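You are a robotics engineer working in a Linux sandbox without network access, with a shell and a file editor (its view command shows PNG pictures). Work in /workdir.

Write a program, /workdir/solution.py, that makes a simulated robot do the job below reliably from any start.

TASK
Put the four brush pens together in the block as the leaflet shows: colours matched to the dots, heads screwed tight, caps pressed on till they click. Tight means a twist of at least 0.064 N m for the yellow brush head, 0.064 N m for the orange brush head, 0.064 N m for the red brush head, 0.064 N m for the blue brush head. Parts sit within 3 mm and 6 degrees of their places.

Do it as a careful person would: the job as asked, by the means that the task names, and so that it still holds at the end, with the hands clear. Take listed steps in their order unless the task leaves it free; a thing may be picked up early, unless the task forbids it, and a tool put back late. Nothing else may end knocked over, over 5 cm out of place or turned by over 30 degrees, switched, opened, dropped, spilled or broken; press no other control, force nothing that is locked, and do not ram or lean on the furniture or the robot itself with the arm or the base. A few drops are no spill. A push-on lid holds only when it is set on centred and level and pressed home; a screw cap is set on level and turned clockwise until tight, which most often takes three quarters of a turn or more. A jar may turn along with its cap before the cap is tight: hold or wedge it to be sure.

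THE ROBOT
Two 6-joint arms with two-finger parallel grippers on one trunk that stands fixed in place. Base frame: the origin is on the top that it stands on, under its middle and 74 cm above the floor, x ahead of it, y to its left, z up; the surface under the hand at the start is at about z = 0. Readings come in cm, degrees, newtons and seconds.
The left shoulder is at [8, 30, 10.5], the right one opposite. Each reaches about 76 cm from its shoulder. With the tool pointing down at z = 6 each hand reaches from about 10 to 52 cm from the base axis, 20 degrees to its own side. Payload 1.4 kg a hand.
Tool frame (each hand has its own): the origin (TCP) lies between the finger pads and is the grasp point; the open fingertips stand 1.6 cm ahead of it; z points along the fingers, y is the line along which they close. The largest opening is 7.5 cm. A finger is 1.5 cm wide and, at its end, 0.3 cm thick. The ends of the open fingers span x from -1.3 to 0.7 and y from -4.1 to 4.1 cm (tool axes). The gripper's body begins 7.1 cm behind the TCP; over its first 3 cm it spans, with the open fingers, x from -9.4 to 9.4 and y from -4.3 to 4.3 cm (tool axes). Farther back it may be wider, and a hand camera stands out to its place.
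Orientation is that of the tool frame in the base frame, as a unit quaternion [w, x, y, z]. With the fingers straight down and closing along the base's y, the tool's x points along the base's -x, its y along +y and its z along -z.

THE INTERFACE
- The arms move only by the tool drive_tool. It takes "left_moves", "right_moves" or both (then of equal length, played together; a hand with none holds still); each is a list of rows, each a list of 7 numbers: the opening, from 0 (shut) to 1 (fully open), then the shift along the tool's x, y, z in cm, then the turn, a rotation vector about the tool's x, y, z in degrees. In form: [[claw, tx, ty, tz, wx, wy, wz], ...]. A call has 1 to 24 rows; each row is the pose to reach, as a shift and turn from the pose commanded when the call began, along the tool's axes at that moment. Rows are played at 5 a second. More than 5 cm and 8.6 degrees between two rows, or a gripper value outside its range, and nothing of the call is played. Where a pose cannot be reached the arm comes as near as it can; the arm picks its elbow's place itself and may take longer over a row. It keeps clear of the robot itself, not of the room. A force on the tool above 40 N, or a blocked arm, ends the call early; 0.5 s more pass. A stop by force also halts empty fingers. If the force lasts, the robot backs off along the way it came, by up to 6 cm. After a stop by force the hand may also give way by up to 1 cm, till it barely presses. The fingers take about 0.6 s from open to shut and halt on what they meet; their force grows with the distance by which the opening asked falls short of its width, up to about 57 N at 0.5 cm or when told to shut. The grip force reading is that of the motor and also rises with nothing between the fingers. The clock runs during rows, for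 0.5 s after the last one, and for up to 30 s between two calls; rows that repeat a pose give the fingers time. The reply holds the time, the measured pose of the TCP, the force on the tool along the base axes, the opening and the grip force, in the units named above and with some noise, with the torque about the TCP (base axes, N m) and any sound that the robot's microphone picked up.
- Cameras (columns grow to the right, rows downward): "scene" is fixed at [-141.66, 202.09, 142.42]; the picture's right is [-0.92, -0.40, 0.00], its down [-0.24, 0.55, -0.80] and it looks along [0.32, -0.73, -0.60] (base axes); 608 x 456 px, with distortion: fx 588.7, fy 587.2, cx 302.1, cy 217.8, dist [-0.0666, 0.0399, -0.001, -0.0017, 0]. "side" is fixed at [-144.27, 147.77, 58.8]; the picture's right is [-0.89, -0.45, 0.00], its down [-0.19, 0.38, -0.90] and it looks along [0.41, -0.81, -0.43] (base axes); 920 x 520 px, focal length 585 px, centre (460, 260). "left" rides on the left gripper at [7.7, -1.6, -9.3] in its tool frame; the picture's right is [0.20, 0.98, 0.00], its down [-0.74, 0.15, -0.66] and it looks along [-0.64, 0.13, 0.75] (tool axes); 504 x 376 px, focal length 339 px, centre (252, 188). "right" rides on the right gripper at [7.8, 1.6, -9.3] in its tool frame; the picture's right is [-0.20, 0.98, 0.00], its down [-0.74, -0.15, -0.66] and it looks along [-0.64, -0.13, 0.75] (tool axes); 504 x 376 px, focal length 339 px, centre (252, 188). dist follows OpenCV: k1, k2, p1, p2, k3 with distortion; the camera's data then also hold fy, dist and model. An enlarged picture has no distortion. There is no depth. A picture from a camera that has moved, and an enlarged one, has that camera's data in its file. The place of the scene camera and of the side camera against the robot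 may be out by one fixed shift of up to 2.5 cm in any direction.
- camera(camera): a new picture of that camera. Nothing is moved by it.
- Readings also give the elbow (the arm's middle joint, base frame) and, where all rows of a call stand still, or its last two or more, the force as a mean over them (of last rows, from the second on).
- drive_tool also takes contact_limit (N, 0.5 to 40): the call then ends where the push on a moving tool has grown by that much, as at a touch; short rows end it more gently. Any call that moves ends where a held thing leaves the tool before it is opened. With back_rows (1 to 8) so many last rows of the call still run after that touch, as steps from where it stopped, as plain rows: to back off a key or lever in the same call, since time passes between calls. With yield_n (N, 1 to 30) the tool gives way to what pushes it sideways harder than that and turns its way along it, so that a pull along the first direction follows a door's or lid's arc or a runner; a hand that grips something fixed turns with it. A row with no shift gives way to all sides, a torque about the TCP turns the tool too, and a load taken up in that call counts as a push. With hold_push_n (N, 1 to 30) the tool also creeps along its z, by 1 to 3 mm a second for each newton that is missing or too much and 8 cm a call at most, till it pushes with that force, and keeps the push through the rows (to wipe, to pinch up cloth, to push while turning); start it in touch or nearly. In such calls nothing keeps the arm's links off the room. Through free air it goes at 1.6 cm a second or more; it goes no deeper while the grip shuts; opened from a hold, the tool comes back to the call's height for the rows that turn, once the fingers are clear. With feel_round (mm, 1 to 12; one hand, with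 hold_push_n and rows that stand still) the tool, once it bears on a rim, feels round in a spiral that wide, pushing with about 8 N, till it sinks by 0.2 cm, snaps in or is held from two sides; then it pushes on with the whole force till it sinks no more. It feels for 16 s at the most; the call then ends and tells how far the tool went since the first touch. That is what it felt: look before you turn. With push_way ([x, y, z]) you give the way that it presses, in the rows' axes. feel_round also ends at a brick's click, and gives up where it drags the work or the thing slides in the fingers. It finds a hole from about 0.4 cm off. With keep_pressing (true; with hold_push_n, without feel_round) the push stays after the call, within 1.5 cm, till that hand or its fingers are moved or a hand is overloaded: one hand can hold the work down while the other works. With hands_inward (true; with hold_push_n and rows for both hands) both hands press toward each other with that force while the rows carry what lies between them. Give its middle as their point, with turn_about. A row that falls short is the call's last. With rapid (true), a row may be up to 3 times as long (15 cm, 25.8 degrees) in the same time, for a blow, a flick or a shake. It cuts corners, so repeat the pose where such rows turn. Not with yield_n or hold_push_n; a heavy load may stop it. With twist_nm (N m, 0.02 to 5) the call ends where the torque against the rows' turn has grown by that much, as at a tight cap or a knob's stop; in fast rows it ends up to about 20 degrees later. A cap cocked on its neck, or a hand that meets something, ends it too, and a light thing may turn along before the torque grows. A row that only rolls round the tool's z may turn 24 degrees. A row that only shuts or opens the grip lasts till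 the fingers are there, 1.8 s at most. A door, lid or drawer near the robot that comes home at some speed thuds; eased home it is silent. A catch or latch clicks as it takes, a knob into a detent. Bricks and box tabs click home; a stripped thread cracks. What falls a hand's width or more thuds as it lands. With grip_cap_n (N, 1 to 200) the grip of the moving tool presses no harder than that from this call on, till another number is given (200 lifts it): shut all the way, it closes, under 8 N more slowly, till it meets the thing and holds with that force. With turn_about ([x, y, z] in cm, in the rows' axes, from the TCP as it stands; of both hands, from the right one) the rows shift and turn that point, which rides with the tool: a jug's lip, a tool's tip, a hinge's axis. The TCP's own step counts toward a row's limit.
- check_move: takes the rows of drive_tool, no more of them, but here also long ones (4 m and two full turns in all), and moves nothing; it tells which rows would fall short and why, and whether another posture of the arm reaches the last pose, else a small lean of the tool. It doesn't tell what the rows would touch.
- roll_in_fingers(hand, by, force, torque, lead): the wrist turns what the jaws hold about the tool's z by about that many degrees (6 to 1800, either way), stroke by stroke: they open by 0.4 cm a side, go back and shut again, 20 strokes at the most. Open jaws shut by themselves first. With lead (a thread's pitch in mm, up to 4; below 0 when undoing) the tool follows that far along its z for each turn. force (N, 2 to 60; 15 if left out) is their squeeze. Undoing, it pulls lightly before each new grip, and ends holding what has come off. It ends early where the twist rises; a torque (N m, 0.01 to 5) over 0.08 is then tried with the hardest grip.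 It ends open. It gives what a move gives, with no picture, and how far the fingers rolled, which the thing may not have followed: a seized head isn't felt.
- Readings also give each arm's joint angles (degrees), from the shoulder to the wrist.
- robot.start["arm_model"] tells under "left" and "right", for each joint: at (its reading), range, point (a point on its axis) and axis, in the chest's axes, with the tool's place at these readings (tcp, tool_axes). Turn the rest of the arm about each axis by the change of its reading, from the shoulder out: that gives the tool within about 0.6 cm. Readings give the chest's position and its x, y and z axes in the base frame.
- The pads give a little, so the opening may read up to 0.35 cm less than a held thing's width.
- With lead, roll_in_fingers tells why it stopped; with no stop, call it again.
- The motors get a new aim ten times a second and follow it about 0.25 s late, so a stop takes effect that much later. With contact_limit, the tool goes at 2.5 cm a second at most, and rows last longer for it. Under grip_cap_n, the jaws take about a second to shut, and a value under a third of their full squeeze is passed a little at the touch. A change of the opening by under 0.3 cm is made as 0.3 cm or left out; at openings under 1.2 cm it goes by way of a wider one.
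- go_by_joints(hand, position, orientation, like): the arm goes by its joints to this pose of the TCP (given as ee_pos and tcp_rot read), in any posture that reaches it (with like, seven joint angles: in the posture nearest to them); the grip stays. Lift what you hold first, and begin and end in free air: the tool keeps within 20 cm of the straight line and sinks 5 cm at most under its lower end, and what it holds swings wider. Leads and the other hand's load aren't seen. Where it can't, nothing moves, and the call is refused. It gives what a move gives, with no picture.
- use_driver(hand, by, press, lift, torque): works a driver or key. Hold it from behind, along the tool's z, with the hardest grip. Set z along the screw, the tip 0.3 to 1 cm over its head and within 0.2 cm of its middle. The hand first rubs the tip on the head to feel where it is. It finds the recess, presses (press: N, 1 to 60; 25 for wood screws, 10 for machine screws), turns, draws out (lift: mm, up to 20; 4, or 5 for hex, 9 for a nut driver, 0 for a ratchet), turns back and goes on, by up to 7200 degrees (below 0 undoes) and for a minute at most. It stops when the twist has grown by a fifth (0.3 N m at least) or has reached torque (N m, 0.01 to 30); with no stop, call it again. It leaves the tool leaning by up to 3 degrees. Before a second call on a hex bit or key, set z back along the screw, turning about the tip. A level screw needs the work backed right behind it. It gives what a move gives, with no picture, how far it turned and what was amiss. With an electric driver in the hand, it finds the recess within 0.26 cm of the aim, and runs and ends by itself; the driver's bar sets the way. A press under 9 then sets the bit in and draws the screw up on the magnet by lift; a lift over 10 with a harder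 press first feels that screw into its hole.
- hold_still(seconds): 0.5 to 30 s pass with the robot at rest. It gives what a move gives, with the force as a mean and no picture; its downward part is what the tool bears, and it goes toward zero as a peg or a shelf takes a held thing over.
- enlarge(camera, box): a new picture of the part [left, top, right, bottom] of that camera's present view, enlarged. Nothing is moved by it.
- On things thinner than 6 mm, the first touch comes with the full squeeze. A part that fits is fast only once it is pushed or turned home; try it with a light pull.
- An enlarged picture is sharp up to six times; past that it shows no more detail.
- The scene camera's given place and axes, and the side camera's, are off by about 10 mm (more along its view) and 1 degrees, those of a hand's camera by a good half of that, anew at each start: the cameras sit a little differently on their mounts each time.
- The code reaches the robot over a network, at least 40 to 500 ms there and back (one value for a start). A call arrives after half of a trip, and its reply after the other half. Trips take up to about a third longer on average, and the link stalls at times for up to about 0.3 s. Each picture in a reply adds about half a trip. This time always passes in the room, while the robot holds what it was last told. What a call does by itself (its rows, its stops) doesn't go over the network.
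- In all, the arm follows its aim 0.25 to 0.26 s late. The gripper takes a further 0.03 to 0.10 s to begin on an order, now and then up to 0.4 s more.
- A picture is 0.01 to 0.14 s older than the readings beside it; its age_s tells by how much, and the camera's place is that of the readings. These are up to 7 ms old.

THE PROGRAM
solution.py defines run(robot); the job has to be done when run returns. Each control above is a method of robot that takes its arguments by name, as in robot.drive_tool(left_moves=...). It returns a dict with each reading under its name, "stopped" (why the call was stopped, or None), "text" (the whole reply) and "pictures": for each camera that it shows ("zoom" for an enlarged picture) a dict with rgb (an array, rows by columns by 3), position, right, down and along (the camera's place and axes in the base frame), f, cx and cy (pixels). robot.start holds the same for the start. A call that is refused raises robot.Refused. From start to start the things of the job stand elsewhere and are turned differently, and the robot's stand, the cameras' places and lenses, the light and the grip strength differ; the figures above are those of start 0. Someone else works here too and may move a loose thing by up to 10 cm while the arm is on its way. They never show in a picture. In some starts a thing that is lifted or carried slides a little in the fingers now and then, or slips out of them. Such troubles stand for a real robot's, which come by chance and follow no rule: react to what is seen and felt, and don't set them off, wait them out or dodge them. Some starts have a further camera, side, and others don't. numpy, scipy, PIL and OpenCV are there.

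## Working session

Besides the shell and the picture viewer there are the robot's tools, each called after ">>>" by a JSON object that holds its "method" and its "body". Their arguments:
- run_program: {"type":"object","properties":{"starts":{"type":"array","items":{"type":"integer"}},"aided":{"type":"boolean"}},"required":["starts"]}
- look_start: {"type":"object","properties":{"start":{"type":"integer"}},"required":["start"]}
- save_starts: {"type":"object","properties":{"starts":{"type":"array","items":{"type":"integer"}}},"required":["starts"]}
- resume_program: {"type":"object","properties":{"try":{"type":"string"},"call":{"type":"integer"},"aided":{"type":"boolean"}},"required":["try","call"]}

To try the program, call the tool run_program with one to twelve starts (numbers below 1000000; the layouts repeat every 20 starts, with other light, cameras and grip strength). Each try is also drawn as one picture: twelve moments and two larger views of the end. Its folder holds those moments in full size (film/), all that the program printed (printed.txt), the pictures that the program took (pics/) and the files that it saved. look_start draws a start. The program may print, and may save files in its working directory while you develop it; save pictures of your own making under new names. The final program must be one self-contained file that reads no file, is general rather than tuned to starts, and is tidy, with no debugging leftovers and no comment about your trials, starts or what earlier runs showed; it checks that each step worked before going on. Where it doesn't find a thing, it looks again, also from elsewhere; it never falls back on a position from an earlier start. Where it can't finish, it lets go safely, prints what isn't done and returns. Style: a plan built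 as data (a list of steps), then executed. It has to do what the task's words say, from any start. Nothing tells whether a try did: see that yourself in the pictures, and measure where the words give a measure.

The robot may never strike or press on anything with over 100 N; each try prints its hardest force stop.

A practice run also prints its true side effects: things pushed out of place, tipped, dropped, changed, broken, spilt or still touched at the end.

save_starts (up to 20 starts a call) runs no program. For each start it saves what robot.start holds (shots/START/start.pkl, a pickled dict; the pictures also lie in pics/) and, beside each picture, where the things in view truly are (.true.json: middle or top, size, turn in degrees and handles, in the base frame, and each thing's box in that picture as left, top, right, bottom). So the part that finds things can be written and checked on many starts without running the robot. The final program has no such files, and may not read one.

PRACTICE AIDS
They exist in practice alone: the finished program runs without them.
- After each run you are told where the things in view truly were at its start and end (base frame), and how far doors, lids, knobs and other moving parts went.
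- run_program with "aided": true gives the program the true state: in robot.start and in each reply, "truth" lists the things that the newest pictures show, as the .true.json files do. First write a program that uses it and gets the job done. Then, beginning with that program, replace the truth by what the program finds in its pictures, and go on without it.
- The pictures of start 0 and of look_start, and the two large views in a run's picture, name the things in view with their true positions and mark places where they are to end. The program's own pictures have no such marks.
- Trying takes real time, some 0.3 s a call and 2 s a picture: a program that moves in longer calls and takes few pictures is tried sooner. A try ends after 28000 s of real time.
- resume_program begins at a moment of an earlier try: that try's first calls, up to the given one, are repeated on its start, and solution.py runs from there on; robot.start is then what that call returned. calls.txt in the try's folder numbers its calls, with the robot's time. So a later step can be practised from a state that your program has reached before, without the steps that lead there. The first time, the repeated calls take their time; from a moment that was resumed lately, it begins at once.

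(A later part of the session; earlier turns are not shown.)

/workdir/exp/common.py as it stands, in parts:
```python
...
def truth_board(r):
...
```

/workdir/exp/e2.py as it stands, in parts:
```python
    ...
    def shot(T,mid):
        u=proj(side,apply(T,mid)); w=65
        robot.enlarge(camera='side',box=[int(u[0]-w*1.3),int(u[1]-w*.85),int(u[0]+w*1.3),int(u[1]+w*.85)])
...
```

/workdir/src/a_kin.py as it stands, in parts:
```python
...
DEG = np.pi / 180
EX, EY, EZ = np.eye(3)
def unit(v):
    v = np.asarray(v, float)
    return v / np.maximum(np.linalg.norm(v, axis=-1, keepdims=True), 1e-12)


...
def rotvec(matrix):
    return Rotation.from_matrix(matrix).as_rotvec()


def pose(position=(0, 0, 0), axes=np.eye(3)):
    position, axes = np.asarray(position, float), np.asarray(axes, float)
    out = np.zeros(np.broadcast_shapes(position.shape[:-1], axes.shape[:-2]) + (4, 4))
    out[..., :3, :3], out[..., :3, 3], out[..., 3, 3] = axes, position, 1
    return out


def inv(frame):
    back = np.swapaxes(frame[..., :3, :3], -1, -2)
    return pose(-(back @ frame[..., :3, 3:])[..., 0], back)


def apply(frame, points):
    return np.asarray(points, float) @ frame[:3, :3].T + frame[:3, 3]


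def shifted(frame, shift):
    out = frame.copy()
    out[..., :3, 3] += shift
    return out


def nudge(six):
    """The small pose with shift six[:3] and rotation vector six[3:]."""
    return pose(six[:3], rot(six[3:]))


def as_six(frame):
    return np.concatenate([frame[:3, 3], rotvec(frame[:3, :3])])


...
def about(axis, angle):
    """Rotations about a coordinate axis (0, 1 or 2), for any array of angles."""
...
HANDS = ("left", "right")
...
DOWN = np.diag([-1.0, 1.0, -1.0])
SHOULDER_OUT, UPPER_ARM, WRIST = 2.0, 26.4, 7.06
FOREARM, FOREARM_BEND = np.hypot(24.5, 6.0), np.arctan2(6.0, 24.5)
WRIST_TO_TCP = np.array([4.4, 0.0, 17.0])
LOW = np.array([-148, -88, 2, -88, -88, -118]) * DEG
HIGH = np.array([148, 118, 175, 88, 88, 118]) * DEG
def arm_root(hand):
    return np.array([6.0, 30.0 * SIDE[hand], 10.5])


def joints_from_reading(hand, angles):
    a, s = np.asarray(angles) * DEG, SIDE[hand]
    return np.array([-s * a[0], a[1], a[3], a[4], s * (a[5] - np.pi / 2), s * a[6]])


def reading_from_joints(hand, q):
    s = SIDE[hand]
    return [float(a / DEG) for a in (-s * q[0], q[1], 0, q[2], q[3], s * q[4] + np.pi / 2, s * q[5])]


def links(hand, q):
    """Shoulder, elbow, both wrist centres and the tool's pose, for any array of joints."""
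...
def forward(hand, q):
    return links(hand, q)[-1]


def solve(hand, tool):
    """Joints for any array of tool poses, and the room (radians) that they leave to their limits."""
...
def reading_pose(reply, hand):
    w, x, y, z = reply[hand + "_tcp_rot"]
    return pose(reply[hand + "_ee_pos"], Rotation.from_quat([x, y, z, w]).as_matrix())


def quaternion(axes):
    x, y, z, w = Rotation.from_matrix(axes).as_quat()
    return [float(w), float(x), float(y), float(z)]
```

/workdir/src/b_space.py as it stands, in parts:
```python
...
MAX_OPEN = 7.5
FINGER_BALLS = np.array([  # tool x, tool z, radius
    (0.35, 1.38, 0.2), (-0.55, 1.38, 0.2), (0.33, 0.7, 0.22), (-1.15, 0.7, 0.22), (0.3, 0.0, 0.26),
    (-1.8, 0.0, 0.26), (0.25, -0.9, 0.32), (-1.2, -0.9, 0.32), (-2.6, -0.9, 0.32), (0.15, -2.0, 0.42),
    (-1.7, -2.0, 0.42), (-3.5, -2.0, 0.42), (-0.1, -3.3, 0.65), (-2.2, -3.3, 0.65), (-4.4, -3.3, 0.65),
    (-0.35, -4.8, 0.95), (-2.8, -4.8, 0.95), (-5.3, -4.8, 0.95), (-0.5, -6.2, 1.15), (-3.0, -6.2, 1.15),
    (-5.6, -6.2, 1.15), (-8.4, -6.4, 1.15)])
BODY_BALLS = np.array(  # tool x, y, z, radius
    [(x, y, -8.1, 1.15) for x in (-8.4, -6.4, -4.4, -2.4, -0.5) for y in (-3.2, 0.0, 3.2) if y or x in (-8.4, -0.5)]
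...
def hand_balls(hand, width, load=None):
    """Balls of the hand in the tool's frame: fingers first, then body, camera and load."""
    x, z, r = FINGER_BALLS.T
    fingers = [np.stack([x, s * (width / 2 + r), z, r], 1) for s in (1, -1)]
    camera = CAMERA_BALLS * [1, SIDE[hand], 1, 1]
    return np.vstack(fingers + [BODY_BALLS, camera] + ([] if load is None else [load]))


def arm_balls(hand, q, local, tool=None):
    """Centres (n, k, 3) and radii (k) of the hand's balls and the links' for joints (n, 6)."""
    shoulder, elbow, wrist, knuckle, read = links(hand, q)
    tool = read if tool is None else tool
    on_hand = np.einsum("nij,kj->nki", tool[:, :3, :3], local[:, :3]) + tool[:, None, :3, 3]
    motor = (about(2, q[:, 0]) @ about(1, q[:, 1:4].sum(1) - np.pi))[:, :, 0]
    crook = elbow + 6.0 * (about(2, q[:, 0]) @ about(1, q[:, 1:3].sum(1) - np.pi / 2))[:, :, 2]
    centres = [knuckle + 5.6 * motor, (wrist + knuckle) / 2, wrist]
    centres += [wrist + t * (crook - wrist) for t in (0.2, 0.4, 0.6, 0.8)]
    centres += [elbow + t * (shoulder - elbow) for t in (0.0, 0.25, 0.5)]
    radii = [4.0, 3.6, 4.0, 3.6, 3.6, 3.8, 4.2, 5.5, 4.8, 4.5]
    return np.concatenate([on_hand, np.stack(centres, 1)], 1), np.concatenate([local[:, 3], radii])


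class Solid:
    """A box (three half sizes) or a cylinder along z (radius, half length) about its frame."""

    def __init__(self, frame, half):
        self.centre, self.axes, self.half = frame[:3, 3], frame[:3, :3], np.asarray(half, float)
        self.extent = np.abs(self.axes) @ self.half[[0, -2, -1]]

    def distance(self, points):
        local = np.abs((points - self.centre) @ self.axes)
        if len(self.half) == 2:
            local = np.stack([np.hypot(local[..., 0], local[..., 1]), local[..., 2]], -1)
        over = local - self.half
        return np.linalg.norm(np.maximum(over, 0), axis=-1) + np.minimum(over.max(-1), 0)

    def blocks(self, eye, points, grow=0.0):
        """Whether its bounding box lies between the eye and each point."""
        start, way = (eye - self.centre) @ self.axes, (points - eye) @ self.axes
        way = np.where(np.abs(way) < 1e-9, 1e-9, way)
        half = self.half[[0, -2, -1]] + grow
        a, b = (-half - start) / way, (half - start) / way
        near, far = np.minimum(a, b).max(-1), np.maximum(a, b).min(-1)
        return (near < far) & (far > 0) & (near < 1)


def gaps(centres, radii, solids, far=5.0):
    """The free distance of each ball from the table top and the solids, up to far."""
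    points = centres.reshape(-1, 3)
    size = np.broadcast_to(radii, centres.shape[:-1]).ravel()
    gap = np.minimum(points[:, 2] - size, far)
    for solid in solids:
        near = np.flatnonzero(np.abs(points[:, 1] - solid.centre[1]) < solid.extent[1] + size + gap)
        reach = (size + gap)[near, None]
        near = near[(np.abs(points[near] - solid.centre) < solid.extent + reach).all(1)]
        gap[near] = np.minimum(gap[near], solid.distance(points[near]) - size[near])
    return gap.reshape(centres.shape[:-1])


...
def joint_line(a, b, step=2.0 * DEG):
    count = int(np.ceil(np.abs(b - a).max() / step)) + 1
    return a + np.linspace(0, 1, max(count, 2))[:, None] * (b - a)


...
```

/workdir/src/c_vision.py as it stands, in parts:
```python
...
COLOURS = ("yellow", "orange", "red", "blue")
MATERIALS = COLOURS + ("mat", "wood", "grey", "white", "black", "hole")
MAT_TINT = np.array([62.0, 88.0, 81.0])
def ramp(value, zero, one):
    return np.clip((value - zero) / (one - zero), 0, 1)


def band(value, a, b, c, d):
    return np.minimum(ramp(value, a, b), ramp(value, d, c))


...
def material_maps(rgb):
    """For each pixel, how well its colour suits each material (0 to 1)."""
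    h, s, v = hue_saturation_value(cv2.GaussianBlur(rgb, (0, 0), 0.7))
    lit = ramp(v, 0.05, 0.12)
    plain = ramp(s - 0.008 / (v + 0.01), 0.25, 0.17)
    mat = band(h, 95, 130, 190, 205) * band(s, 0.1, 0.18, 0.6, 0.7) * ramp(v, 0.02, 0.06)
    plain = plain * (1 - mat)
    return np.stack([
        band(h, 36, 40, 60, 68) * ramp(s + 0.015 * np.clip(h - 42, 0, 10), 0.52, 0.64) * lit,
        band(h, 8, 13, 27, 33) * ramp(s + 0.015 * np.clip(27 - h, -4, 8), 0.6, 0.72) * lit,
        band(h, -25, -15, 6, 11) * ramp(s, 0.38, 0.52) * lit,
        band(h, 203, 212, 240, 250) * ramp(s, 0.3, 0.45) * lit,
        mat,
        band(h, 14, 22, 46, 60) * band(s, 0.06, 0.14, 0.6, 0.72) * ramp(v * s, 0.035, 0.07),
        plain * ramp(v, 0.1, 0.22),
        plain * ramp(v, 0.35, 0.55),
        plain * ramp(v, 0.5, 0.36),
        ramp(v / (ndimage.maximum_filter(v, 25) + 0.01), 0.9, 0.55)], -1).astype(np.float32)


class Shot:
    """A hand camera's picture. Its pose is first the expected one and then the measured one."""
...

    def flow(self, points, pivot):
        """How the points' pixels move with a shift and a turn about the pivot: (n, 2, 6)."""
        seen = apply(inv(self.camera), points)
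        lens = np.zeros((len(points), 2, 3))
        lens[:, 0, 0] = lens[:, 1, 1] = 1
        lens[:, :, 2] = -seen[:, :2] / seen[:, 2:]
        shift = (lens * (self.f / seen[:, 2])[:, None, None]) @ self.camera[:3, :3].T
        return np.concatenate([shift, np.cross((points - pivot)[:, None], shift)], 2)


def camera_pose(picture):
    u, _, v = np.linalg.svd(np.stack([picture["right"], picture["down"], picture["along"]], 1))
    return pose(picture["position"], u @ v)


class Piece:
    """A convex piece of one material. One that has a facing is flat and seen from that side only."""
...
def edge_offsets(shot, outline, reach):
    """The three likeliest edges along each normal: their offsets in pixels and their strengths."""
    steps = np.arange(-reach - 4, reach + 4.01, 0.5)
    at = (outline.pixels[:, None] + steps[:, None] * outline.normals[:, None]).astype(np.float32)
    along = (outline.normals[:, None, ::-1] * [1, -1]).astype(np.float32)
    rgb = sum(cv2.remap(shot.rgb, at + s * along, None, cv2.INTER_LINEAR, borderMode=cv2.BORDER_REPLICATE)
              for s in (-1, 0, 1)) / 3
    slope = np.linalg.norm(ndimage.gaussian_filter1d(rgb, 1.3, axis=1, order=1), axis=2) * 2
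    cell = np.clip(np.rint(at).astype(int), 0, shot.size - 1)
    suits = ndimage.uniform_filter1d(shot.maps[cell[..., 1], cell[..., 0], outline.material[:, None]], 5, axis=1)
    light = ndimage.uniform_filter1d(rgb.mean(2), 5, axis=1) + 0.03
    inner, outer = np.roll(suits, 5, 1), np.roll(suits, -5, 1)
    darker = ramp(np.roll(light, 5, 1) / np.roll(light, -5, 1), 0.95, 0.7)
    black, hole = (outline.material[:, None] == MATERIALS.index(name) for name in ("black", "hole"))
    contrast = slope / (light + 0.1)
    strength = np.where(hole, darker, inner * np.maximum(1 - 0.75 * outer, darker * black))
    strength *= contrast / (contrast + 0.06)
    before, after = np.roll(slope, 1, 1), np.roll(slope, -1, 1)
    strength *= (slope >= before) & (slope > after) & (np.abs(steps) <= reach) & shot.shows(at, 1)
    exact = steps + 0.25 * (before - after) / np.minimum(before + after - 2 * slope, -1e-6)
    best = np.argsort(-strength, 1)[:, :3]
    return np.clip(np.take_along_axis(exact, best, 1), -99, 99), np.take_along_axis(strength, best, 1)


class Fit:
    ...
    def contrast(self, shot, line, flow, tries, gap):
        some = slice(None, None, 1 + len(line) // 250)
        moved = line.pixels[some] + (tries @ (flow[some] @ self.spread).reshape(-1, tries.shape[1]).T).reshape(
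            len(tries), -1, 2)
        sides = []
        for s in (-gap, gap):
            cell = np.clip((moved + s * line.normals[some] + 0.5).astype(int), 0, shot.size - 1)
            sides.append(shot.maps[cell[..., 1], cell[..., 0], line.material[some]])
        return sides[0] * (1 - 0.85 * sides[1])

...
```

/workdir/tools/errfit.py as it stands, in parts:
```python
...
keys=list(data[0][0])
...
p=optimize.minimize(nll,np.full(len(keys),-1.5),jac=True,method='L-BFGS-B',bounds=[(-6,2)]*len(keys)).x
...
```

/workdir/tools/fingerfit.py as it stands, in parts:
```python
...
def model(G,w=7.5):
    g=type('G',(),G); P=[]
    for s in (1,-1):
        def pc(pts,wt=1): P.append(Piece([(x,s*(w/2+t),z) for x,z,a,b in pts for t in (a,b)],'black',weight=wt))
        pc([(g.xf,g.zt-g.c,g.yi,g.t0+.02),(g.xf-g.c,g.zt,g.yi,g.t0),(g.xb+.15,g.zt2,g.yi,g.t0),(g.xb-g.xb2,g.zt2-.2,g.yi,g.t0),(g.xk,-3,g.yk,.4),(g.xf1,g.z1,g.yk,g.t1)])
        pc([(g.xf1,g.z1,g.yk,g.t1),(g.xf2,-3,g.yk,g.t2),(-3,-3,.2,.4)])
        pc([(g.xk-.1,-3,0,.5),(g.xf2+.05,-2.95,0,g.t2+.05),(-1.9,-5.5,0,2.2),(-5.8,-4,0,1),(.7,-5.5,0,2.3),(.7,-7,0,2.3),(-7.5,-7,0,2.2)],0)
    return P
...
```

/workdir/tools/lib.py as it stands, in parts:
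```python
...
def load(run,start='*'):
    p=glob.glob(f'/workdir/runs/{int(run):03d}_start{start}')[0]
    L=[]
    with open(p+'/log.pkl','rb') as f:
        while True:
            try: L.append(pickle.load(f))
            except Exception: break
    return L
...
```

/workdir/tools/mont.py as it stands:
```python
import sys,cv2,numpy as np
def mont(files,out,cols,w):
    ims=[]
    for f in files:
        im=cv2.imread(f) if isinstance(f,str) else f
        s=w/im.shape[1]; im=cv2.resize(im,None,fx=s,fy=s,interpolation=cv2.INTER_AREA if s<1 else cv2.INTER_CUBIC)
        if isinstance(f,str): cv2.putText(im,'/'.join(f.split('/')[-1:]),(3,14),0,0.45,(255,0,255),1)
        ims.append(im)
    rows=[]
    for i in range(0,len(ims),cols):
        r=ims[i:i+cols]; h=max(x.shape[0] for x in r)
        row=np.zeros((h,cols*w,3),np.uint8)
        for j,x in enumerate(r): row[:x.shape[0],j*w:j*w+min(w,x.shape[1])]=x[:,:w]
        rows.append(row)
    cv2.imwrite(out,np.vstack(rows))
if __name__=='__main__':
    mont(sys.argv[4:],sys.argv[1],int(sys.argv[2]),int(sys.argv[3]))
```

```bash
cd /workdir && cat > /tmp/a.py <<'E'
exec(open('/workdir/tools/lib.py').read())
np.set_printoptions(precision=3)
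for st in (0,1,7):
  L=load(7,st)
  for h in HANDS:
    A=[];y=[]
    for n,k,r in L:
        if n=='drive_tool' and h+'_moves' in k:
            q=joints_from_reading(h,r[h+'_joint angles']); T=forward(h,q); Z=about(2,q[0])
            A.append(np.hstack([np.eye(3),T[:3,:3],Z[:,:2],(Z@about(1,q[1:4].sum()-np.pi))[:,[0,2]]])); y.append(np.array(r[h+'_ee_pos'])-T[:3,3])
    A=np.vstack(A);y=np.ravel(y); x=np.linalg.lstsq(A,y,rcond=None)[0]; print(st,h,x,y.std().round(3),(y-A@x).std().round(3))
print(L[0][2]['arm_model']['left'])
E
python /tmp/a.py
```

```text
0 left [-0.01   0.009 -0.005 -0.008  0.002 -0.346 -0.006 -0.01   0.013 -0.314] 0.081 0.018
0 right [-0.     0.002  0.012  0.001 -0.004 -0.372  0.01  -0.001 -0.005 -0.349] 0.1 0.022
1 left [-0.006  0.004 -0.017 -0.002 -0.002 -0.373  0.014  0.001 -0.003 -0.325] 0.102 0.017
1 right [ 0.001  0.012 -0.01   0.002  0.004 -0.392  0.036 -0.004 -0.039 -0.33 ] 0.103 0.022
7 left [ 0.009  0.006  0.014  0.001 -0.    -0.37  -0.002 -0.007 -0.001 -0.339] 0.107 0.019
7 right [-0.022 -0.     0.019 -0.012 -0.004 -0.357  0.004 -0.012  0.002 -0.343] 0.094 0.021
{'at': [-45.28, 4.44, 0.0, 102.16, 73.86, 90.39, -44.61], 'range': [[-148.0, 173.0], [-88.0, 118.0], [0.0, 0.0], [2.0, 175.0], [-88.0, 88.0], [2.0, 178.0], [-118.0, 118.0]], 'point': [[6.0, 30.0, -4.09], [7.41, 31.42, 0.0], [7.41, 31.42, 0.0], [8.85, 32.87, 26.32], [26.58, 50.77, 25.07], [29.31, 53.54, 17.64], [26.49, 50.73, 14.14]], 'axis': [[0.0, 0.0, -1.0], [-0.7105, 0.7037, 0.0], [0.0, 0.0, 0.0], [-0.7105, 0.7037, 0.0], [-0.7105, 0.7037, 0.0], [0.7037, 0.7105, -0.0081], [0.0106, 0.001, 0.9999]], 'slides': [False, False, False, False, False, False, False], 'tcp': [21.96, 50.66, 1.09], 'tool_axes': [[-0.9999, -0.0116, 0.0106], [-0.0116, 0.9999, -0.0009], [-0.0106, -0.001, -0.9999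]]}
```

```bash
cd /workdir && sed -i 's/2.0, 26.4, 7.06/2.0, 26.4, 7.4/; s/\[4.4, 0.0, 17.0\]/[4.4, 0.0, 16.63]/' src/a_kin.py && python /tmp/a.py | head -6 && cat >> tools/errfit.py <<'E'
for K,y,A in data:
    C=sum(np.exp(2*a)*K[k] for a,k in zip(p,keys)); al=np.linalg.solve(C,y)
    print(*[(k,np.round(np.exp(2*p[keys.index(k)])*np.vstack([a[k] for a in A]).T@al,2).tolist()) for k in ('sagb','sagw','play','dir0','bt','br')])
E
python tools/errfit.py; python - <<'E'
exec(open('/workdir/tools/lib.py').read())
for st in (0,1,7):
    m=load(7,st)[0][2]['arm_model']['left']; P=np.array(m['point']); A=np.array(m['axis'])
    n=unit(np.cross(A[4],A[5])); print((P[5]-P[4])@n, (np.array(m['tcp'])-P[5])@A[6], np.linalg.norm(P[3]-P[1]), np.linalg.norm(P[4]-P[3]))
E
```

```text
0 left [-0.01   0.009 -0.005 -0.008  0.002  0.024 -0.006 -0.01   0.013  0.026] 0.019 0.018
0 right [-0.     0.002  0.012  0.001 -0.004 -0.002  0.01  -0.001 -0.005 -0.009] 0.022 0.022
1 left [-0.006  0.004 -0.017 -0.002 -0.002 -0.003  0.014  0.001 -0.003  0.015] 0.017 0.017
1 right [ 0.001  0.012 -0.01   0.002  0.004 -0.022  0.036 -0.004 -0.039  0.01 ] 0.024 0.022
7 left [ 0.009  0.006  0.014  0.001 -0.    -0.    -0.002 -0.007 -0.001  0.001] 0.02 0.019
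7 right [-0.022 -0.     0.019 -0.012 -0.004  0.013  0.004 -0.012  0.002 -0.003] 0.023 0.021
{'ct': 0.358, 'cr': 0.318, 'off': 1.249, 'sagb': 0.033, 'sagw': 0.302, 'play': 0.132, 'dir0': 0.096, 'dir': 0.035, 'sin': 0.036, 'sin2': 0.037, 'bt': 0.441, 'br': 0.729, 'lt': 0.021, 'lr': 0.034, 'N': 0.79, 'nt': 0.039, 'nr': 0.071}
loo rms [0.49 0.5  0.34 0.09 0.09 0.14] ('ct', array([ 0.18, -0.16, -0.15])) ('cr', array([-0.49,  0.05, -0.17]))
loo rms [0.48 0.51 0.3  0.13 0.13 0.1 ] ('ct', array([ 0.19, -0.43,  0.24])) ('cr', array([-0.01, -0.05, -0.26]))
loo rms [0.61 0.69 0.38 0.09 0.12 0.13] ('ct', array([ 0.11, -0.23,  0.75])) ('cr', array([-0.57,  0.22,  0.16]))
loo rms [0.5  0.6  0.38 0.1  0.09 0.1 ] ('ct', array([ 0.4 ,  0.34, -0.38])) ('cr', array([-0.26,  0.06, -0.14]))
loo rms [0.52 0.56 0.36 0.08 0.14 0.12] ('ct', array([-0.64,  0.2 , -0.37])) ('cr', array([0.17, 0.42, 0.46]))
loo rms [0.81 0.44 0.53 0.13 0.09 0.11] ('ct', array([-0.01, -0.43,  0.3 ])) ('cr', array([ 0.01,  0.07, -0.08]))
('sagb', [0.03, 0.0]) ('sagw', [0.32, 0.29, -0.0]) ('play', [0.11, 0.11, 0.02]) ('dir0', [-0.07]) ('bt', [0.61, 0.21, -0.13]) ('br', [0.09, -0.51, -0.02])
('sagb', [0.03, -0.0]) ('sagw', [0.21, 0.35, 0.02]) ('play', [0.08, 0.08, 0.09]) ('dir0', [-0.08]) ('bt', [-0.37, -0.11, -0.06]) ('br', [-0.04, -0.65, -0.1])
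('sagb', [0.03, 0.01]) ('sagw', [0.16, 0.23, 0.01]) ('play', [0.09, 0.15, 0.07]) ('dir0', [-0.09]) ('bt', [-0.49, 0.34, -0.02]) ('br', [0.39, -1.1, 0.31])
('sagb', [0.03, -0.0]) ('sagw', [0.32, 0.28, 0.03]) ('play', [0.15, 0.14, 0.15]) ('dir0', [-0.09]) ('bt', [-0.24, -0.08, 0.08]) ('br', [0.15, -1.44, -0.01])
('sagb', [0.04, 0.0]) ('sagw', [0.33, 0.09, 0.03]) ('play', [0.1, 0.2, 0.13]) ('dir0', [-0.15]) ('bt', [1.28, -0.19, -0.29]) ('br', [0.15, -1.29, 0.06])
('sagb', [0.03, 0.01]) ('sagw', [0.26, 0.05, 0.02]) ('play', [0.14, 0.12, 0.16]) ('dir0', [-0.08]) ('bt', [0.67, 0.43, -0.18]) ('br', [-0.02, -1.1, 0.11])
7.406278547515763 -16.625206 26.40771856863065 25.217805217742484
7.401052834928289 -16.627088999999998 26.40353196070556 25.21785478584568
7.398255022699927 -16.629135 26.399214003450936 25.22549107549742
```

```bash
cd /workdir && cat > /tmp/a.py <<'E'
exec(open('/workdir/tools/lib.py').read())
out={}
for s in sorted(map(int,os.listdir('shots'))):
    d=pickle.load(open(f'shots/{s}/start.pkl','rb')); T=out.setdefault(s%20,{})
    for f in glob.glob(f'shots/{s}/pics/*.true.json'):
        for t in json.load(open(f))['things']: T[t['name']]=t
    for h in HANDS:
        if abs(np.array(d['arm_model'][h]['point'][0][:2])-arm_root(h)[:2]).max()>.05 or abs(d['chest position'][2]-10.5)>.1: print('root',s,d['arm_model'][h]['point'][0])
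for s,T in sorted(out.items()):
    B=truth_board({'truth':T.values()}); P=[(n,apply(inv(B),t['centre'])) for n,t in T.items() if 'brush' in n]
    print(s,B[:2,3],len(P),[(n[0]+n[-3:],p.round(0).astype(int).tolist()[:2]) for n,p in P if p[0]>10 or abs(p[1])>39 or p[0]<-13], apply(inv(B),T['pen block']['centre']) if 'pen block' in T else '')
E
python /tmp/a.py
```

```text
0 [31.53 -2.79] 8 [('bcap', [-13, -33])] [-0.03 -0.01  2.9 ]
1 [36.12 -0.23] 8 [('rcap', [-14, -2])] [-0.02  0.03  2.9 ]
2 [34.23  0.33] 8 [('oead', [-11, 41])] 
3 [32.25 -9.38] 7 [('oead', [1, 45])] [-0.05 -0.02  2.9 ]
4 [32.58  8.63] 8 [] 
5 [34.86 12.45] 8 [('oead', [6, 42]), ('bead', [12, 25])] 
6 [31.63  9.01] 8 [('rcap', [-7, -46])] 
7 [34.17 12.32] 8 [('yead', [-3, 40]), ('oead', [7, 48]), ('read', [15, 24]), ('rcap', [12, -23])] [ 0.03 -0.02  2.9 ]
8 [36.17 -8.11] 7 [('ocap', [-14, -27]), ('bead', [12, 31])] [0.03 0.01 2.9 ]
9 [35.74 -1.57] 5 [('yead', [12, 35]), ('oead', [-13, 31]), ('read', [2, 41]), ('bcap', [-14, -33])] [-0.03 -0.03  2.9 ]
10 [29.63  5.32] 7 [('read', [-13, 19]), ('bead', [14, 34])] 
11 [33.06 14.41] 8 [('oead', [13, 29]), ('rcap', [-13, 5]), ('bead', [-7, 40]), ('bcap', [-13, -35])] 
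12 [33.24 -4.3 ] 7 [('bead', [1, 40])] [-0.04 -0.    2.9 ]
13 [32.09  0.45] 3 [('bead', [-13, 36])] [ 0.   -0.05  2.9 ]
14 [32.92  5.22] 8 [] 
15 [36.57 -1.07] 8 [('oead', [10, 41]), ('read', [6, 46]), ('rcap', [-1, -45])] 
16 [33.29  3.01] 8 [] 
17 [33.92  1.84] 7 [('ycap', [-14, -37]), ('rcap', [11, -36]), ('bead', [-4, 40])] [-0.02  0.05  2.9 ]
18 [34.1 -7.1] 6 [('yead', [14, 33]), ('read', [14, 26]), ('bead', [-9, 41])] [ 0.  -0.   2.9]
19 [32.81 -3.35] 8 [('oead', [-13, 37]), ('rcap', [13, -27])] 
```

```bash
cd /workdir && python - <<'E'
import re
s=open('src/b_space.py').read()
a=s.index('FINGER_BALLS = '); b=s.index('BODY_BALLS = ')
s=s[:a]+'''FINGER_BALLS = np.array([  # tool x, tool z, radius
    (x, z, radius) for z, radius, front, back, count in (
        (1.35, 0.18, 0.42, -0.5, 2), (0.7, 0.21, 0.45, -1.0, 3), (0.0, 0.26, 0.4, -1.55, 3),
        (-0.9, 0.33, 0.33, -2.3, 4), (-2.0, 0.5, 0.2, -3.2, 4), (-3.3, 0.75, -0.1, -4.2, 4),
        (-4.8, 1.0, -0.35, -5.3, 4), (-6.2, 1.15, -0.5, -8.3, 4)) for x in np.linspace(front, back, count)])
'''+s[b:]
a=s.index('def arm_balls'); b=s.index('class Solid')
s=s[:a]+'''def arm_balls(hand, q, local):
    """Centres (n, k, 3) and radii (k) of the hand's balls and the links' for joints (n, 6)."""
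    shoulder, elbow, wrist, knuckle, tool = links(hand, q)
    on_hand = local[:, :3] @ np.swapaxes(tool[:, :3, :3], 1, 2) + tool[:, None, :3, 3]
    motor = (about(2, q[:, 0]) @ about(1, q[:, 1:4].sum(1) - np.pi))[:, :, 0]
    crook = elbow + 6.0 * (about(2, q[:, 0]) @ about(1, q[:, 1:3].sum(1) - np.pi / 2))[:, :, 2]
    centres = [knuckle + 5.6 * motor, (wrist + knuckle) / 2, wrist]
    centres += [wrist + t * (crook - wrist) for t in (0.2, 0.4, 0.6, 0.8)]
    centres += [elbow + t * (shoulder - elbow) for t in (0.0, 0.25)]
    radii = [4.0, 3.6, 4.0, 3.6, 3.6, 3.8, 4.2, 5.5, 4.8]
    return np.concatenate([on_hand, np.stack(centres, 1)], 1), np.concatenate([local[:, 3], radii])


'''+s[b:]
s=s.replace('from the table top and the solids','from the solids').replace("gap = np.minimum(points[:, 2] - size, far)","gap = np.full(len(points), far)")
open('src/b_space.py','w').write(s)
s=open('src/c_vision.py').read()
s=s.replace('MATERIALS = COLOURS + ("mat",','MATERIALS = COLOURS + ("paint", "mat",')
s=s.replace('''    return np.stack([
        band(h, 36''','''    paints = [
        band(h, 36''').replace('''ramp(s, 0.3, 0.45) * lit,
        mat,''','''ramp(s, 0.3, 0.45) * lit]
    return np.stack(paints + [
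        np.max(paints, 0),
        mat,''').replace("-1).astype(np.float32)\n\n\nclass Shot","-1).astype(np.float16)\n\n\nclass Shot")
s=s.replace("suits = ndimage.uniform_filter1d(shot.maps[cell[..., 1], cell[..., 0], outline.material[:, None]], 5, axis=1)","suits = ndimage.uniform_filter1d(shot.suits(at, outline.material[:, None]), 5, axis=1)").replace("    cell = np.clip(np.rint(at).astype(int), 0, shot.size - 1)\n","")
s=s.replace('''        sides = []
        for s in (-gap, gap):
            cell = np.clip((moved + s * line.normals[some] + 0.5).astype(int), 0, shot.size - 1)
            sides.append(shot.maps[cell[..., 1], cell[..., 0], line.material[some]])
        return sides[0] * (1 - 0.85 * sides[1])''','''        inner, outer = (shot.suits(moved + s * line.normals[some], line.material[some]) for s in (-gap, gap))
        return inner * (1 - 0.85 * outer)''')
s=s.replace('''    def flow(self, points, pivot):''','''    def suits(self, pixels, material):
        cell = np.clip((pixels + 0.5).astype(int), 0, self.size - 1)
        return self.maps[cell[..., 1], cell[..., 0], material].astype(np.float32)

    def flow(self, points, pivot):''')
open('src/c_vision.py','w').write(s)
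E
cat > src/d_things.py <<'E'


# -------------------------------------------------------------------- things
# A part's frame has its origin at the foot and z toward the top. The bench's frame lies on the
# table under the block's middle, with x away from the robot and y along the row of holes.

KINDS = ("barrel", "cartridge", "head", "cap")
LENGTH = {"barrel": 8.6, "cartridge": 9.2, "head": 5.8, "cap": 3.7}
RADIUS = {"barrel": 0.87, "cartridge": 0.58, "head": 1.08, "cap": 0.99}
MAT_HALF, MAT_TOP = (14.95, 40.97), 0.9
BLOCK_HALF, BLOCK_TOP, HOLE_HALF = (3.6, 11.59), 4.9, 0.96
HOLES = [(0.6, y) for y in (8.4, 2.8, -2.8, -8.4)]
DOTS = [(-2.1, y) for _, y in HOLES]
RACKS = {"barrel": ((2.5, 10.73), (8.0, 27.8), 3.5), "cartridge": ((2.0, 10.73), (8.0, -27.8), 4.3)}
SLOTS = {kind: [(x, y + 5.2 * (i - 1.5), 1.3) for i in range(4)] for kind, (_, (x, y), _) in RACKS.items()}
PEGS, PEG_RADIUS, PEG_TOP = [(-4.0, y) for slots in SLOTS.values() for _, y, _ in slots], 0.52, 1.95
ROOM = [Solid(pose((-3, 0, 35)), (7, 35)), Solid(pose((0, -88, 35)), (100, 15, 100))] + [
    Solid(pose(arm_root(hand) - 3.5 * EZ), (6.5, 7)) for hand in HANDS]
TABLE = Solid(pose((0, 0, -50)), (200, 200, 50))


def ring(radius, z, centre=(0, 0)):
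    angles = np.arange(20) * np.pi / 10
    return np.stack([centre[0] + radius * np.cos(angles), centre[1] + radius * np.sin(angles), z + 0 * angles], 1)


def lathe(*profile, centre=(0, 0)):
    return np.vstack([ring(radius, z, centre) for radius, z in profile])


def slab(half, heights, centre=(0, 0)):
    xs, ys = (np.linspace(-h, h, int(h / 1.5) + 2) for h in half)
    return np.array([(centre[0] + x, centre[1] + y, z) for z in heights for x in xs for y in ys
                     if abs(x) == half[0] or abs(y) == half[1]])


def box(frame, half, top, centre=(0, 0)):
    return Solid(frame @ pose((*centre, top / 2 - 1)), (*half, top / 2 + 1))


def part_pieces(kind, colour):
    if kind == "barrel":
        square = [(a * x, b * y, z) for z in (0, 8.0) for a in (1, -1) for b in (1, -1)
                  for x, y in ((0.86, 0.71), (0.71, 0.86))]
        return [Piece(square, colour), Piece(lathe((0.8, 8.0), (0.8, 8.6)), colour),
                Piece(ring(0.64, 8.6), "hole", EZ, 0.3)]
    if kind == "cartridge":
        return [Piece(lathe((0.57, 0), (0.57, 6.77)), colour), Piece(lathe((0.6, 6.77), (0.6, 7.58)), "white"),
                Piece(lathe((0.57, 7.58), (0.57, 9.03), (0.37, 9.21)), colour)]
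    if kind == "head":
        return [Piece(lathe((1.1, 0), (1.1, 2.77)), "grey"),
                Piece(lathe((0.72, 2.77), (0.72, 3.58), (0.46, 3.97)), colour),
                Piece(lathe((0.34, 3.97), (0.39, 4.7), (0.04, 5.8)), "white")]
    return [Piece(lathe((1.0, 0), (1.0, 3.31), (0.83, 3.69)), colour), Piece(ring(0.8, 0), "hole", -EZ, 0.1)]


def finger_pieces(s):
    def piece(weight, *rows):
        return Piece([(x, s * y, z) for x, z, *ys in rows for y in ys], "black", weight=weight)

    return [piece(1, (0.667, 1.431, -0.035, 0.24), (-0.412, 1.382, -0.035, 0.23), (-0.749, 1.182, -0.035, 0.23),
                  (-4.491, -3, 0.166, 0.4), (0.655, -1.155, 0.166, 0.722)),
            piece(1, (0.655, -1.155, 0.166, 0.722), (0.666, -3, 0.166, 1.471), (-3, -3, 0.2, 0.4)),
            piece(0, (-4.59, -3, 0, 0.5), (0.72, -2.95, 0, 1.52), (-1.9, -5.5, 0, 2.2), (-5.8, -4, 0, 1),
                  (0.7, -5.5, 0, 2.3), (0.7, -7, 0, 2.3), (-7.5, -7, 0, 2.2))]


FINGERS = {s: finger_pieces(s) for s in (1, -1)}
PALM = [Piece(slab((5.2, 4.3), (-7.1, -9.3), (-4.3, 0)), "black", weight=0),
        Piece(lathe((3.2, -9.3), (3.2, -20), centre=(-4.4, 0)), "black", weight=0)]
FURNITURE = ([Piece(slab(MAT_HALF, [MAT_TOP]), "mat", EZ, 0.5)]
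             + [Piece(slab(half, (MAT_TOP, top), centre), "wood") for half, centre, top in RACKS.values()]
             + [Piece(lathe((PEG_RADIUS, MAT_TOP), (PEG_RADIUS, PEG_TOP), centre=peg), "wood") for peg in PEGS])
BLOCK = ([Piece(slab(BLOCK_HALF, (1.43, BLOCK_TOP)), "wood")]
         + [Piece(slab((HOLE_HALF, HOLE_HALF), [BLOCK_TOP], hole), "hole", EZ) for hole in HOLES]
         + [Piece(ring(0.79, BLOCK_TOP, dot), "paint", EZ) for dot in DOTS])


def lying_axes(heading):
    """The axes of a part that lies with its top toward the heading; its x points down."""
    return about(2, heading) @ about(1, np.pi / 2)


class Part:
    def __init__(self, kind, colour):
        self.kind, self.colour, self.name = kind, colour, f"{colour} {kind}"
        self.length, self.radius, self.pieces = LENGTH[kind], RADIUS[kind], part_pieces(kind, colour)
        self.frame = None
        self.held = False

    def point(self, height):
        return apply(self.frame, (0, 0, height))

    @property
    def middle(self):
        return self.point(self.length / 2)

    @property
    def upright(self):
        return self.frame[2, 2] > 0.8

    def solids(self, frame=None):
        frame, r = self.frame if frame is None else frame, self.radius
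        if self.kind == "head":
            return [Solid(frame @ pose((0, 0, 1.4)), (r, 1.4)), Solid(frame @ pose((0, 0, 4.3)), (0.6, 1.5))]
        half = (r, r, self.length / 2) if self.kind == "barrel" else (r, self.length / 2)
        return [Solid(frame @ pose((0, 0, self.length / 2)), half)]

    def balls(self, frame):
        heights = np.linspace(0.6 * self.radius, self.length - 0.6 * self.radius, int(self.length) + 1)
        return np.column_stack([apply(frame, heights[:, None] * EZ), np.full(len(heights), 1.2 * self.radius)])

    def spread(self, frame, shift, turn):
        """Ways for a fit to move it: shifts along the base's axes and turns about its own."""
        out = np.zeros((6, 6))
        out[:3, :3] = np.diag(np.broadcast_to(shift, 3))
        out[3:, 3:] = frame[:3, :3] * np.broadcast_to(turn, 3) * DEG
        return out if self.kind == "barrel" else out[:, :5]


class Bench:
    """All that is known of the work place."""

    def __init__(self):
        self.frame = self.block = None
        self.parts = {(kind, colour): Part(kind, colour) for kind in KINDS for colour in COLOURS}
        self.dot_votes = np.zeros((len(COLOURS), len(DOTS)))

    def resting(self, skip=()):
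        return [p for p in self.parts.values() if p.frame is not None and not p.held and p not in skip]

    def missing(self):
        return [p for p in self.parts.values() if p.frame is None]

    @property
    def leaflet(self):
        return box(self.frame, (10, 26.5), 27.5, (28.1, 0))

    def ground(self):
        return [TABLE] + ([] if self.frame is None else [box(self.frame, MAT_HALF, MAT_TOP)])

    def obstacles(self, skip=()):
        if self.frame is None:
            return ROOM + [box(np.eye(4), (30, 70), 12.0, (48, 0)), box(np.eye(4), (10, 45), 29.0, (54, 0))]
        out = ROOM + [self.leaflet, box(self.block, np.add(BLOCK_HALF, 0.1), BLOCK_TOP)]
        out += [Solid(self.frame @ pose((*peg, 0)), (PEG_RADIUS, PEG_TOP)) for peg in PEGS]
        unseen = {part.kind for part in self.missing()}
        for kind, (half, centre, top) in RACKS.items():
            out.append(box(self.frame, half, 10.6 if kind in unseen else top, centre))
        return out + [solid for part in self.resting(skip) for solid in part.solids()]

    def bodies(self, skip=()):
        return [(FURNITURE, self.frame), (BLOCK, self.block)] + [(p.pieces, p.frame) for p in self.resting(skip)]

    def inside_mat(self, point):
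        """How far a point is inside the mat's edge, seen from above."""
        return (MAT_HALF - np.abs(apply(inv(self.frame), point)[..., :2])).min(-1)

    def level(self, point):
        return MAT_TOP if self.inside_mat(point) > 0 else 0.0

    def hole(self, colour):
        """Where the hole beside the dot of this colour is, in the block's frame."""
        _, dots = optimize.linear_sum_assignment(-self.dot_votes)
        return HOLES[dots[COLOURS.index(colour)]]
E
cat > src/e_arm.py <<'E'


# ---------------------------------------------------------------------- arms

class Trouble(Exception):
    """A step did not go as planned."""


class Slip(Trouble):
    """A part has left the fingers."""


def gravity_torque(hand, q):
    """What the arm's own weight does to each joint, in N m."""
    shoulder, elbow, wrist, knuckle, tool = links(hand, q[..., None, :] + 1e-4 * np.eye(7, 6))
    palm = tool @ np.array([-4.0, 0, -11, 1])
    energy = 0.0981 * (0.75 * shoulder + 1.25 * elbow + 0.95 * wrist + 0.4 * knuckle + 0.9 * palm[..., :3])[..., 2]
    return (energy[..., 6:] - energy[..., :6]) / 1e-4


class Calibration:
    """How an arm's true pose differs from its readings, learnt from its pictures of the bench.

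    The values are: the root's pose (6), the camera's seat (6), and for the joints their zeros (6),
    their sag under weight (5), the wrist's play (3) and the swing's backlash (1).
    """

    USUAL = np.r_[np.zeros(18), 0.03, 0.005, 0.27, 0.22, 0.02, 0.12, 0.12, 0.12, -0.09] * DEG
    SPREAD = np.r_[1.2, 1.2, 0.4, np.array([0.8, 1.2, 1.5]) * DEG, [0.5] * 3,
                   np.r_[[0.4] * 3, [1.6] * 6, 0.02, 0.02, 0.12, 0.15, 0.1, [0.06] * 3, 0.04] * DEG]
    NOISE = np.diag(np.r_[[0.04] * 3, [0.07 * DEG] * 3] ** 2)

    def __init__(self, hand, mount):
        self.hand, self.mount = hand, mount
        self.state, self.covariance = np.zeros(len(self.USUAL)), np.eye(len(self.USUAL))
        self.views, self.fingers = [], None

    def unpack(self, state=None):
        values = self.USUAL + self.SPREAD * (self.state if state is None else state)
        root = pose(arm_root(self.hand))
        return root @ nudge(values[:6]) @ inv(root), self.mount @ nudge(values[6:12]), values[12:]

    def joint_terms(self, q, sense):
        """What each of the joints' values adds to each joint: (..., 6, 15)."""
        torque = gravity_torque(self.hand, q)[..., None] * np.eye(6)
        backlash = np.eye(6, 1) * np.asarray(sense)[..., None, None] + 0 * torque[..., :1]
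        return np.concatenate([np.eye(6) + 0 * torque, torque[..., 1:], np.tanh(torque[..., 3:] / 0.03), backlash], -1)

    def tool(self, q, sense=0.0):
        root, _, joints = self.unpack()
        return root @ forward(self.hand, q + self.joint_terms(q, sense) @ joints)

    def joints(self, tools, sense=0.0):
        """The readings at which the tool truly has these poses, and their room to the limits."""
        root, _, joints = self.unpack()
        true, room = solve(self.hand, inv(root) @ tools)
        q = true - self.joint_terms(true - joints[:6], sense) @ joints
        return q, np.minimum(room, np.minimum(q - LOW, HIGH - q).min(-1))

    def balls(self, q, local):
        root, _, joints = self.unpack()
        centres, radii = arm_balls(self.hand, q + self.joint_terms(q, 0.0) @ joints, local)
        return apply(root, centres), radii

    def misses(self, q, sense, cameras, pivots):
        """How far the modelled cameras are from the given ones, and how that changes with the state."""
        terms, out = self.joint_terms(q, sense), []
        for step in np.eye(len(self.state) + 1, len(self.state), -1) * 1e-3:
            root, mount, joints = self.unpack(self.state + step)
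            off = pose(-pivots) @ root @ forward(self.hand, q + terms @ joints) @ mount @ inv(cameras) @ pose(pivots)
            if self.fingers is not None:
                off = np.concatenate([off, [mount @ inv(self.fingers)]])
            out.append(np.hstack([off[:, :3, 3], rotvec(off[:, :3, :3])]))
        return out[0], np.stack([(row - out[0]) / 1e-3 for row in out[1:]], -1)

    def doubt(self, q, sense, camera, pivot):
        """The ways in which a modelled camera pose may still be wrong, as a fit's spread."""
        slope = self.misses(q[None], np.array([sense]), camera[None], pivot[None])[1][0]
        return np.linalg.cholesky(2 * slope @ self.covariance @ slope.T + 8 * self.NOISE)

    def add(self, q, sense, camera, pivot, information):
        weight = 1.5 * information @ np.linalg.inv(np.eye(6) + 1.5 * self.NOISE @ information)
        self.views = [view for view in self.views if np.abs(view[0] - q).max() > 4 * DEG]
        self.views.append((q, sense, camera, pivot, weight))
        self.update()

    def update(self):
        *views, weights = (np.array(column) for column in zip(*self.views))
        if self.fingers is not None:
            weights = np.concatenate([weights, [np.diag(np.r_[[0.03] * 3, [0.5 * DEG] * 3] ** -2)]])
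        for _ in range(3 if len(weights) < 12 else 1):
            miss, slope = self.misses(*views)
            surprise = np.einsum("ni,nij,nj->n", miss, weights, miss)
            for trust in range(3):
                weighted = (weights / (1 + trust * surprise / 80)[:, None, None]) @ slope
                self.covariance = np.linalg.inv(np.einsum("nik,nil->kl", weighted, slope) + np.eye(len(self.state)))
                step = -self.covariance @ (np.einsum("nik,ni->k", weighted, miss) + self.state)
                surprise = np.einsum("ni,nij,nj->n", miss + slope @ step, weights, miss + slope @ step)
            self.state = self.state + step


class Arm:
    """One arm: its commands, its readings and what it holds. Poses are true ones unless called read."""

    FRICTION = np.array([0.08, 0.15, 0.2, 0.62, 0.42, 0.5]) * DEG

    def __init__(self, robot, hand):
        self.robot, self.hand = robot, hand
        self.take(robot.start)
        picture = robot.start["pictures"].get(hand) or robot.camera(camera=hand)["pictures"][hand]
        self.model = Calibration(hand, inv(self.read) @ camera_pose(picture))
        self.command, self.aim, self.in_step = self.read, self.q, True
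        self.lead, self.trim = np.zeros(6), np.zeros(3)
        self.opening, self.load, self.grip = MAX_OPEN, None, None
        self.tints = []

    def take(self, reply):
        self.read = reading_pose(reply, self.hand)
        self.q = solve(self.hand, self.read)[0]
        self.width = reply[self.hand + "_grip_width"]
        self.force = np.array(reply.get(self.hand + "_mean force") or reply[self.hand + "_wrist_force"], float)
        self.torque = np.array(reply[self.hand + "_wrist_torque"], float)

    @property
    def sense(self):
        return self.lead[0] / self.FRICTION[0]

    @property
    def tool(self):
        return self.model.tool(self.q, self.sense)

    def balls(self, q=None, width=None):
        load = None if self.load is None else self.load.balls(self.grip)
        local = hand_balls(self.hand, self.width if width is None else width, load)
        return self.model.balls(self.q[None] if q is None else q, local)

    def bodies(self, tool=None):
        tool = self.tool if tool is None else tool
        return [(FINGERS[s], tool @ pose(s * self.width / 2 * EY)) for s in FINGERS] + [(PALM, tool)]

    def play(self, commands, **options):
        """Sends poses, as they are to be read, as rows. Returns the last reply."""
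        for first in range(0, len(commands), 24):
            chunk = commands[first:first + 24]
            steps = [as_six(inv(self.command) @ command) / np.repeat([1, DEG], 3) for command in chunk]
            rows = [[float(self.opening / MAX_OPEN), *map(float, step)] for step in steps]
            reply = self.robot.drive_tool(**{self.hand + "_moves": rows}, **options)
            self.command = chunk[-1]
            self.take(reply)
            if reply["stopped"]:
                self.lose_step()
                break
        if self.load is not None:
            self.load.frame = self.tool @ self.grip
            if self.width < self.load.radius:
                part, self.load = self.load, None
                part.held = False
                raise Slip(f"the {part.name} slipped out of the {self.hand} hand")
        return reply

    def lose_step(self):
        """After a call that moved by itself, the commanded pose is known only roughly."""
        self.command, self.aim, self.in_step = self.read, self.q, False
        self.lead, self.trim = np.zeros(6), np.zeros(3)

    def get_in_step(self):
        """Commands the present pose outright, in free air."""
        try:
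            reply = self.robot.go_by_joints(hand=self.hand, position=[float(x) for x in self.read[:3, 3]],
                                            orientation=quaternion(self.read[:3, :3]),
                                            like=reading_from_joints(self.hand, self.q))
        except self.robot.Refused:
            return
        self.lose_step()
        self.take(reply)
        self.in_step = True

    def follow(self, corners, speed=18.0, turn=36.0, rest=1, **options):
        """Moves through corners in joint space (cm/s, degrees/s), leading each joint by its friction."""
        path = np.vstack([joint_line(a, b, 0.2 * DEG) for a, b in zip([self.aim, *corners], corners)])
        leads = []
        for step in np.diff(path, axis=0, prepend=path[:1]):
            self.lead = np.clip(self.lead + step * self.FRICTION / (0.1 * DEG), -self.FRICTION, self.FRICTION)
            leads.append(self.lead)
        poses = np.concatenate([[self.command], shifted(forward(self.hand, path + leads), self.trim)])
        steps = inv(poses[:-1]) @ poses[1:]
        seconds = np.cumsum(np.maximum(np.linalg.norm(steps[:, :3, 3], axis=1) / speed,
                                       np.linalg.norm(rotvec(steps[:, :3, :3]), axis=1) / (turn * DEG)))
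        count = int(5 * seconds[-1]) + 1
        pace = np.r_[0.4, np.ones(count - 1), 0.5, 0.2] if count > 2 else np.ones(count)
        rows = np.searchsorted(seconds, np.cumsum(pace)[:-1] / pace.sum() * seconds[-1]) + 1
        self.aim = path[-1]
        return self.play(list(poses[rows]) + [poses[-1]] * (1 + rest), **options)

    def glide(self, tool, **options):
        """Moves the tool along a straight line."""
        start = self.model.tool(self.aim, self.sense)
        way = as_six(inv(start) @ tool)
        count = int(np.linalg.norm(way[:3]) + np.linalg.norm(way[3:]) / (3 * DEG)) + 1
        return self.trace(np.array([start @ nudge(way * (i + 1) / count) for i in range(count)]), **options)

    def trace(self, tools, **options):
        """Moves the tool through poses that lie close together."""
        swing = self.model.joints(tools)[0][:, 0] - self.model.joints(self.model.tool(self.aim, self.sense))[0][0]
        q, room = self.model.joints(tools, np.clip(self.sense + swing / (0.1 * DEG), -1, 1))
        if room.min() < -1 * DEG:
            raise Trouble(f"the {self.hand} arm does not reach that far")
        return self.follow(list(q), **options)

    def settle(self, tool, point=(0, 0, 0), within=0.05, tries=4, **options):
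        """Goes to a pose and trims the command till a point of the tool (in its frame) is right."""
        self.glide(tool, **options)
        for _ in range(tries):
            miss = apply(tool, point) - apply(self.tool, point)
            if np.linalg.norm(miss * (1, 1, 0.5)) < within:
                break
            self.trim = np.clip(self.trim + miss, -0.6, 0.6)
            self.follow([self.aim])

    def set_opening(self, opening, squeeze=200.0):
        self.opening = opening
        return self.play([self.command] * 3, grip_cap_n=float(squeeze))
E
```

```text
(no output)
```

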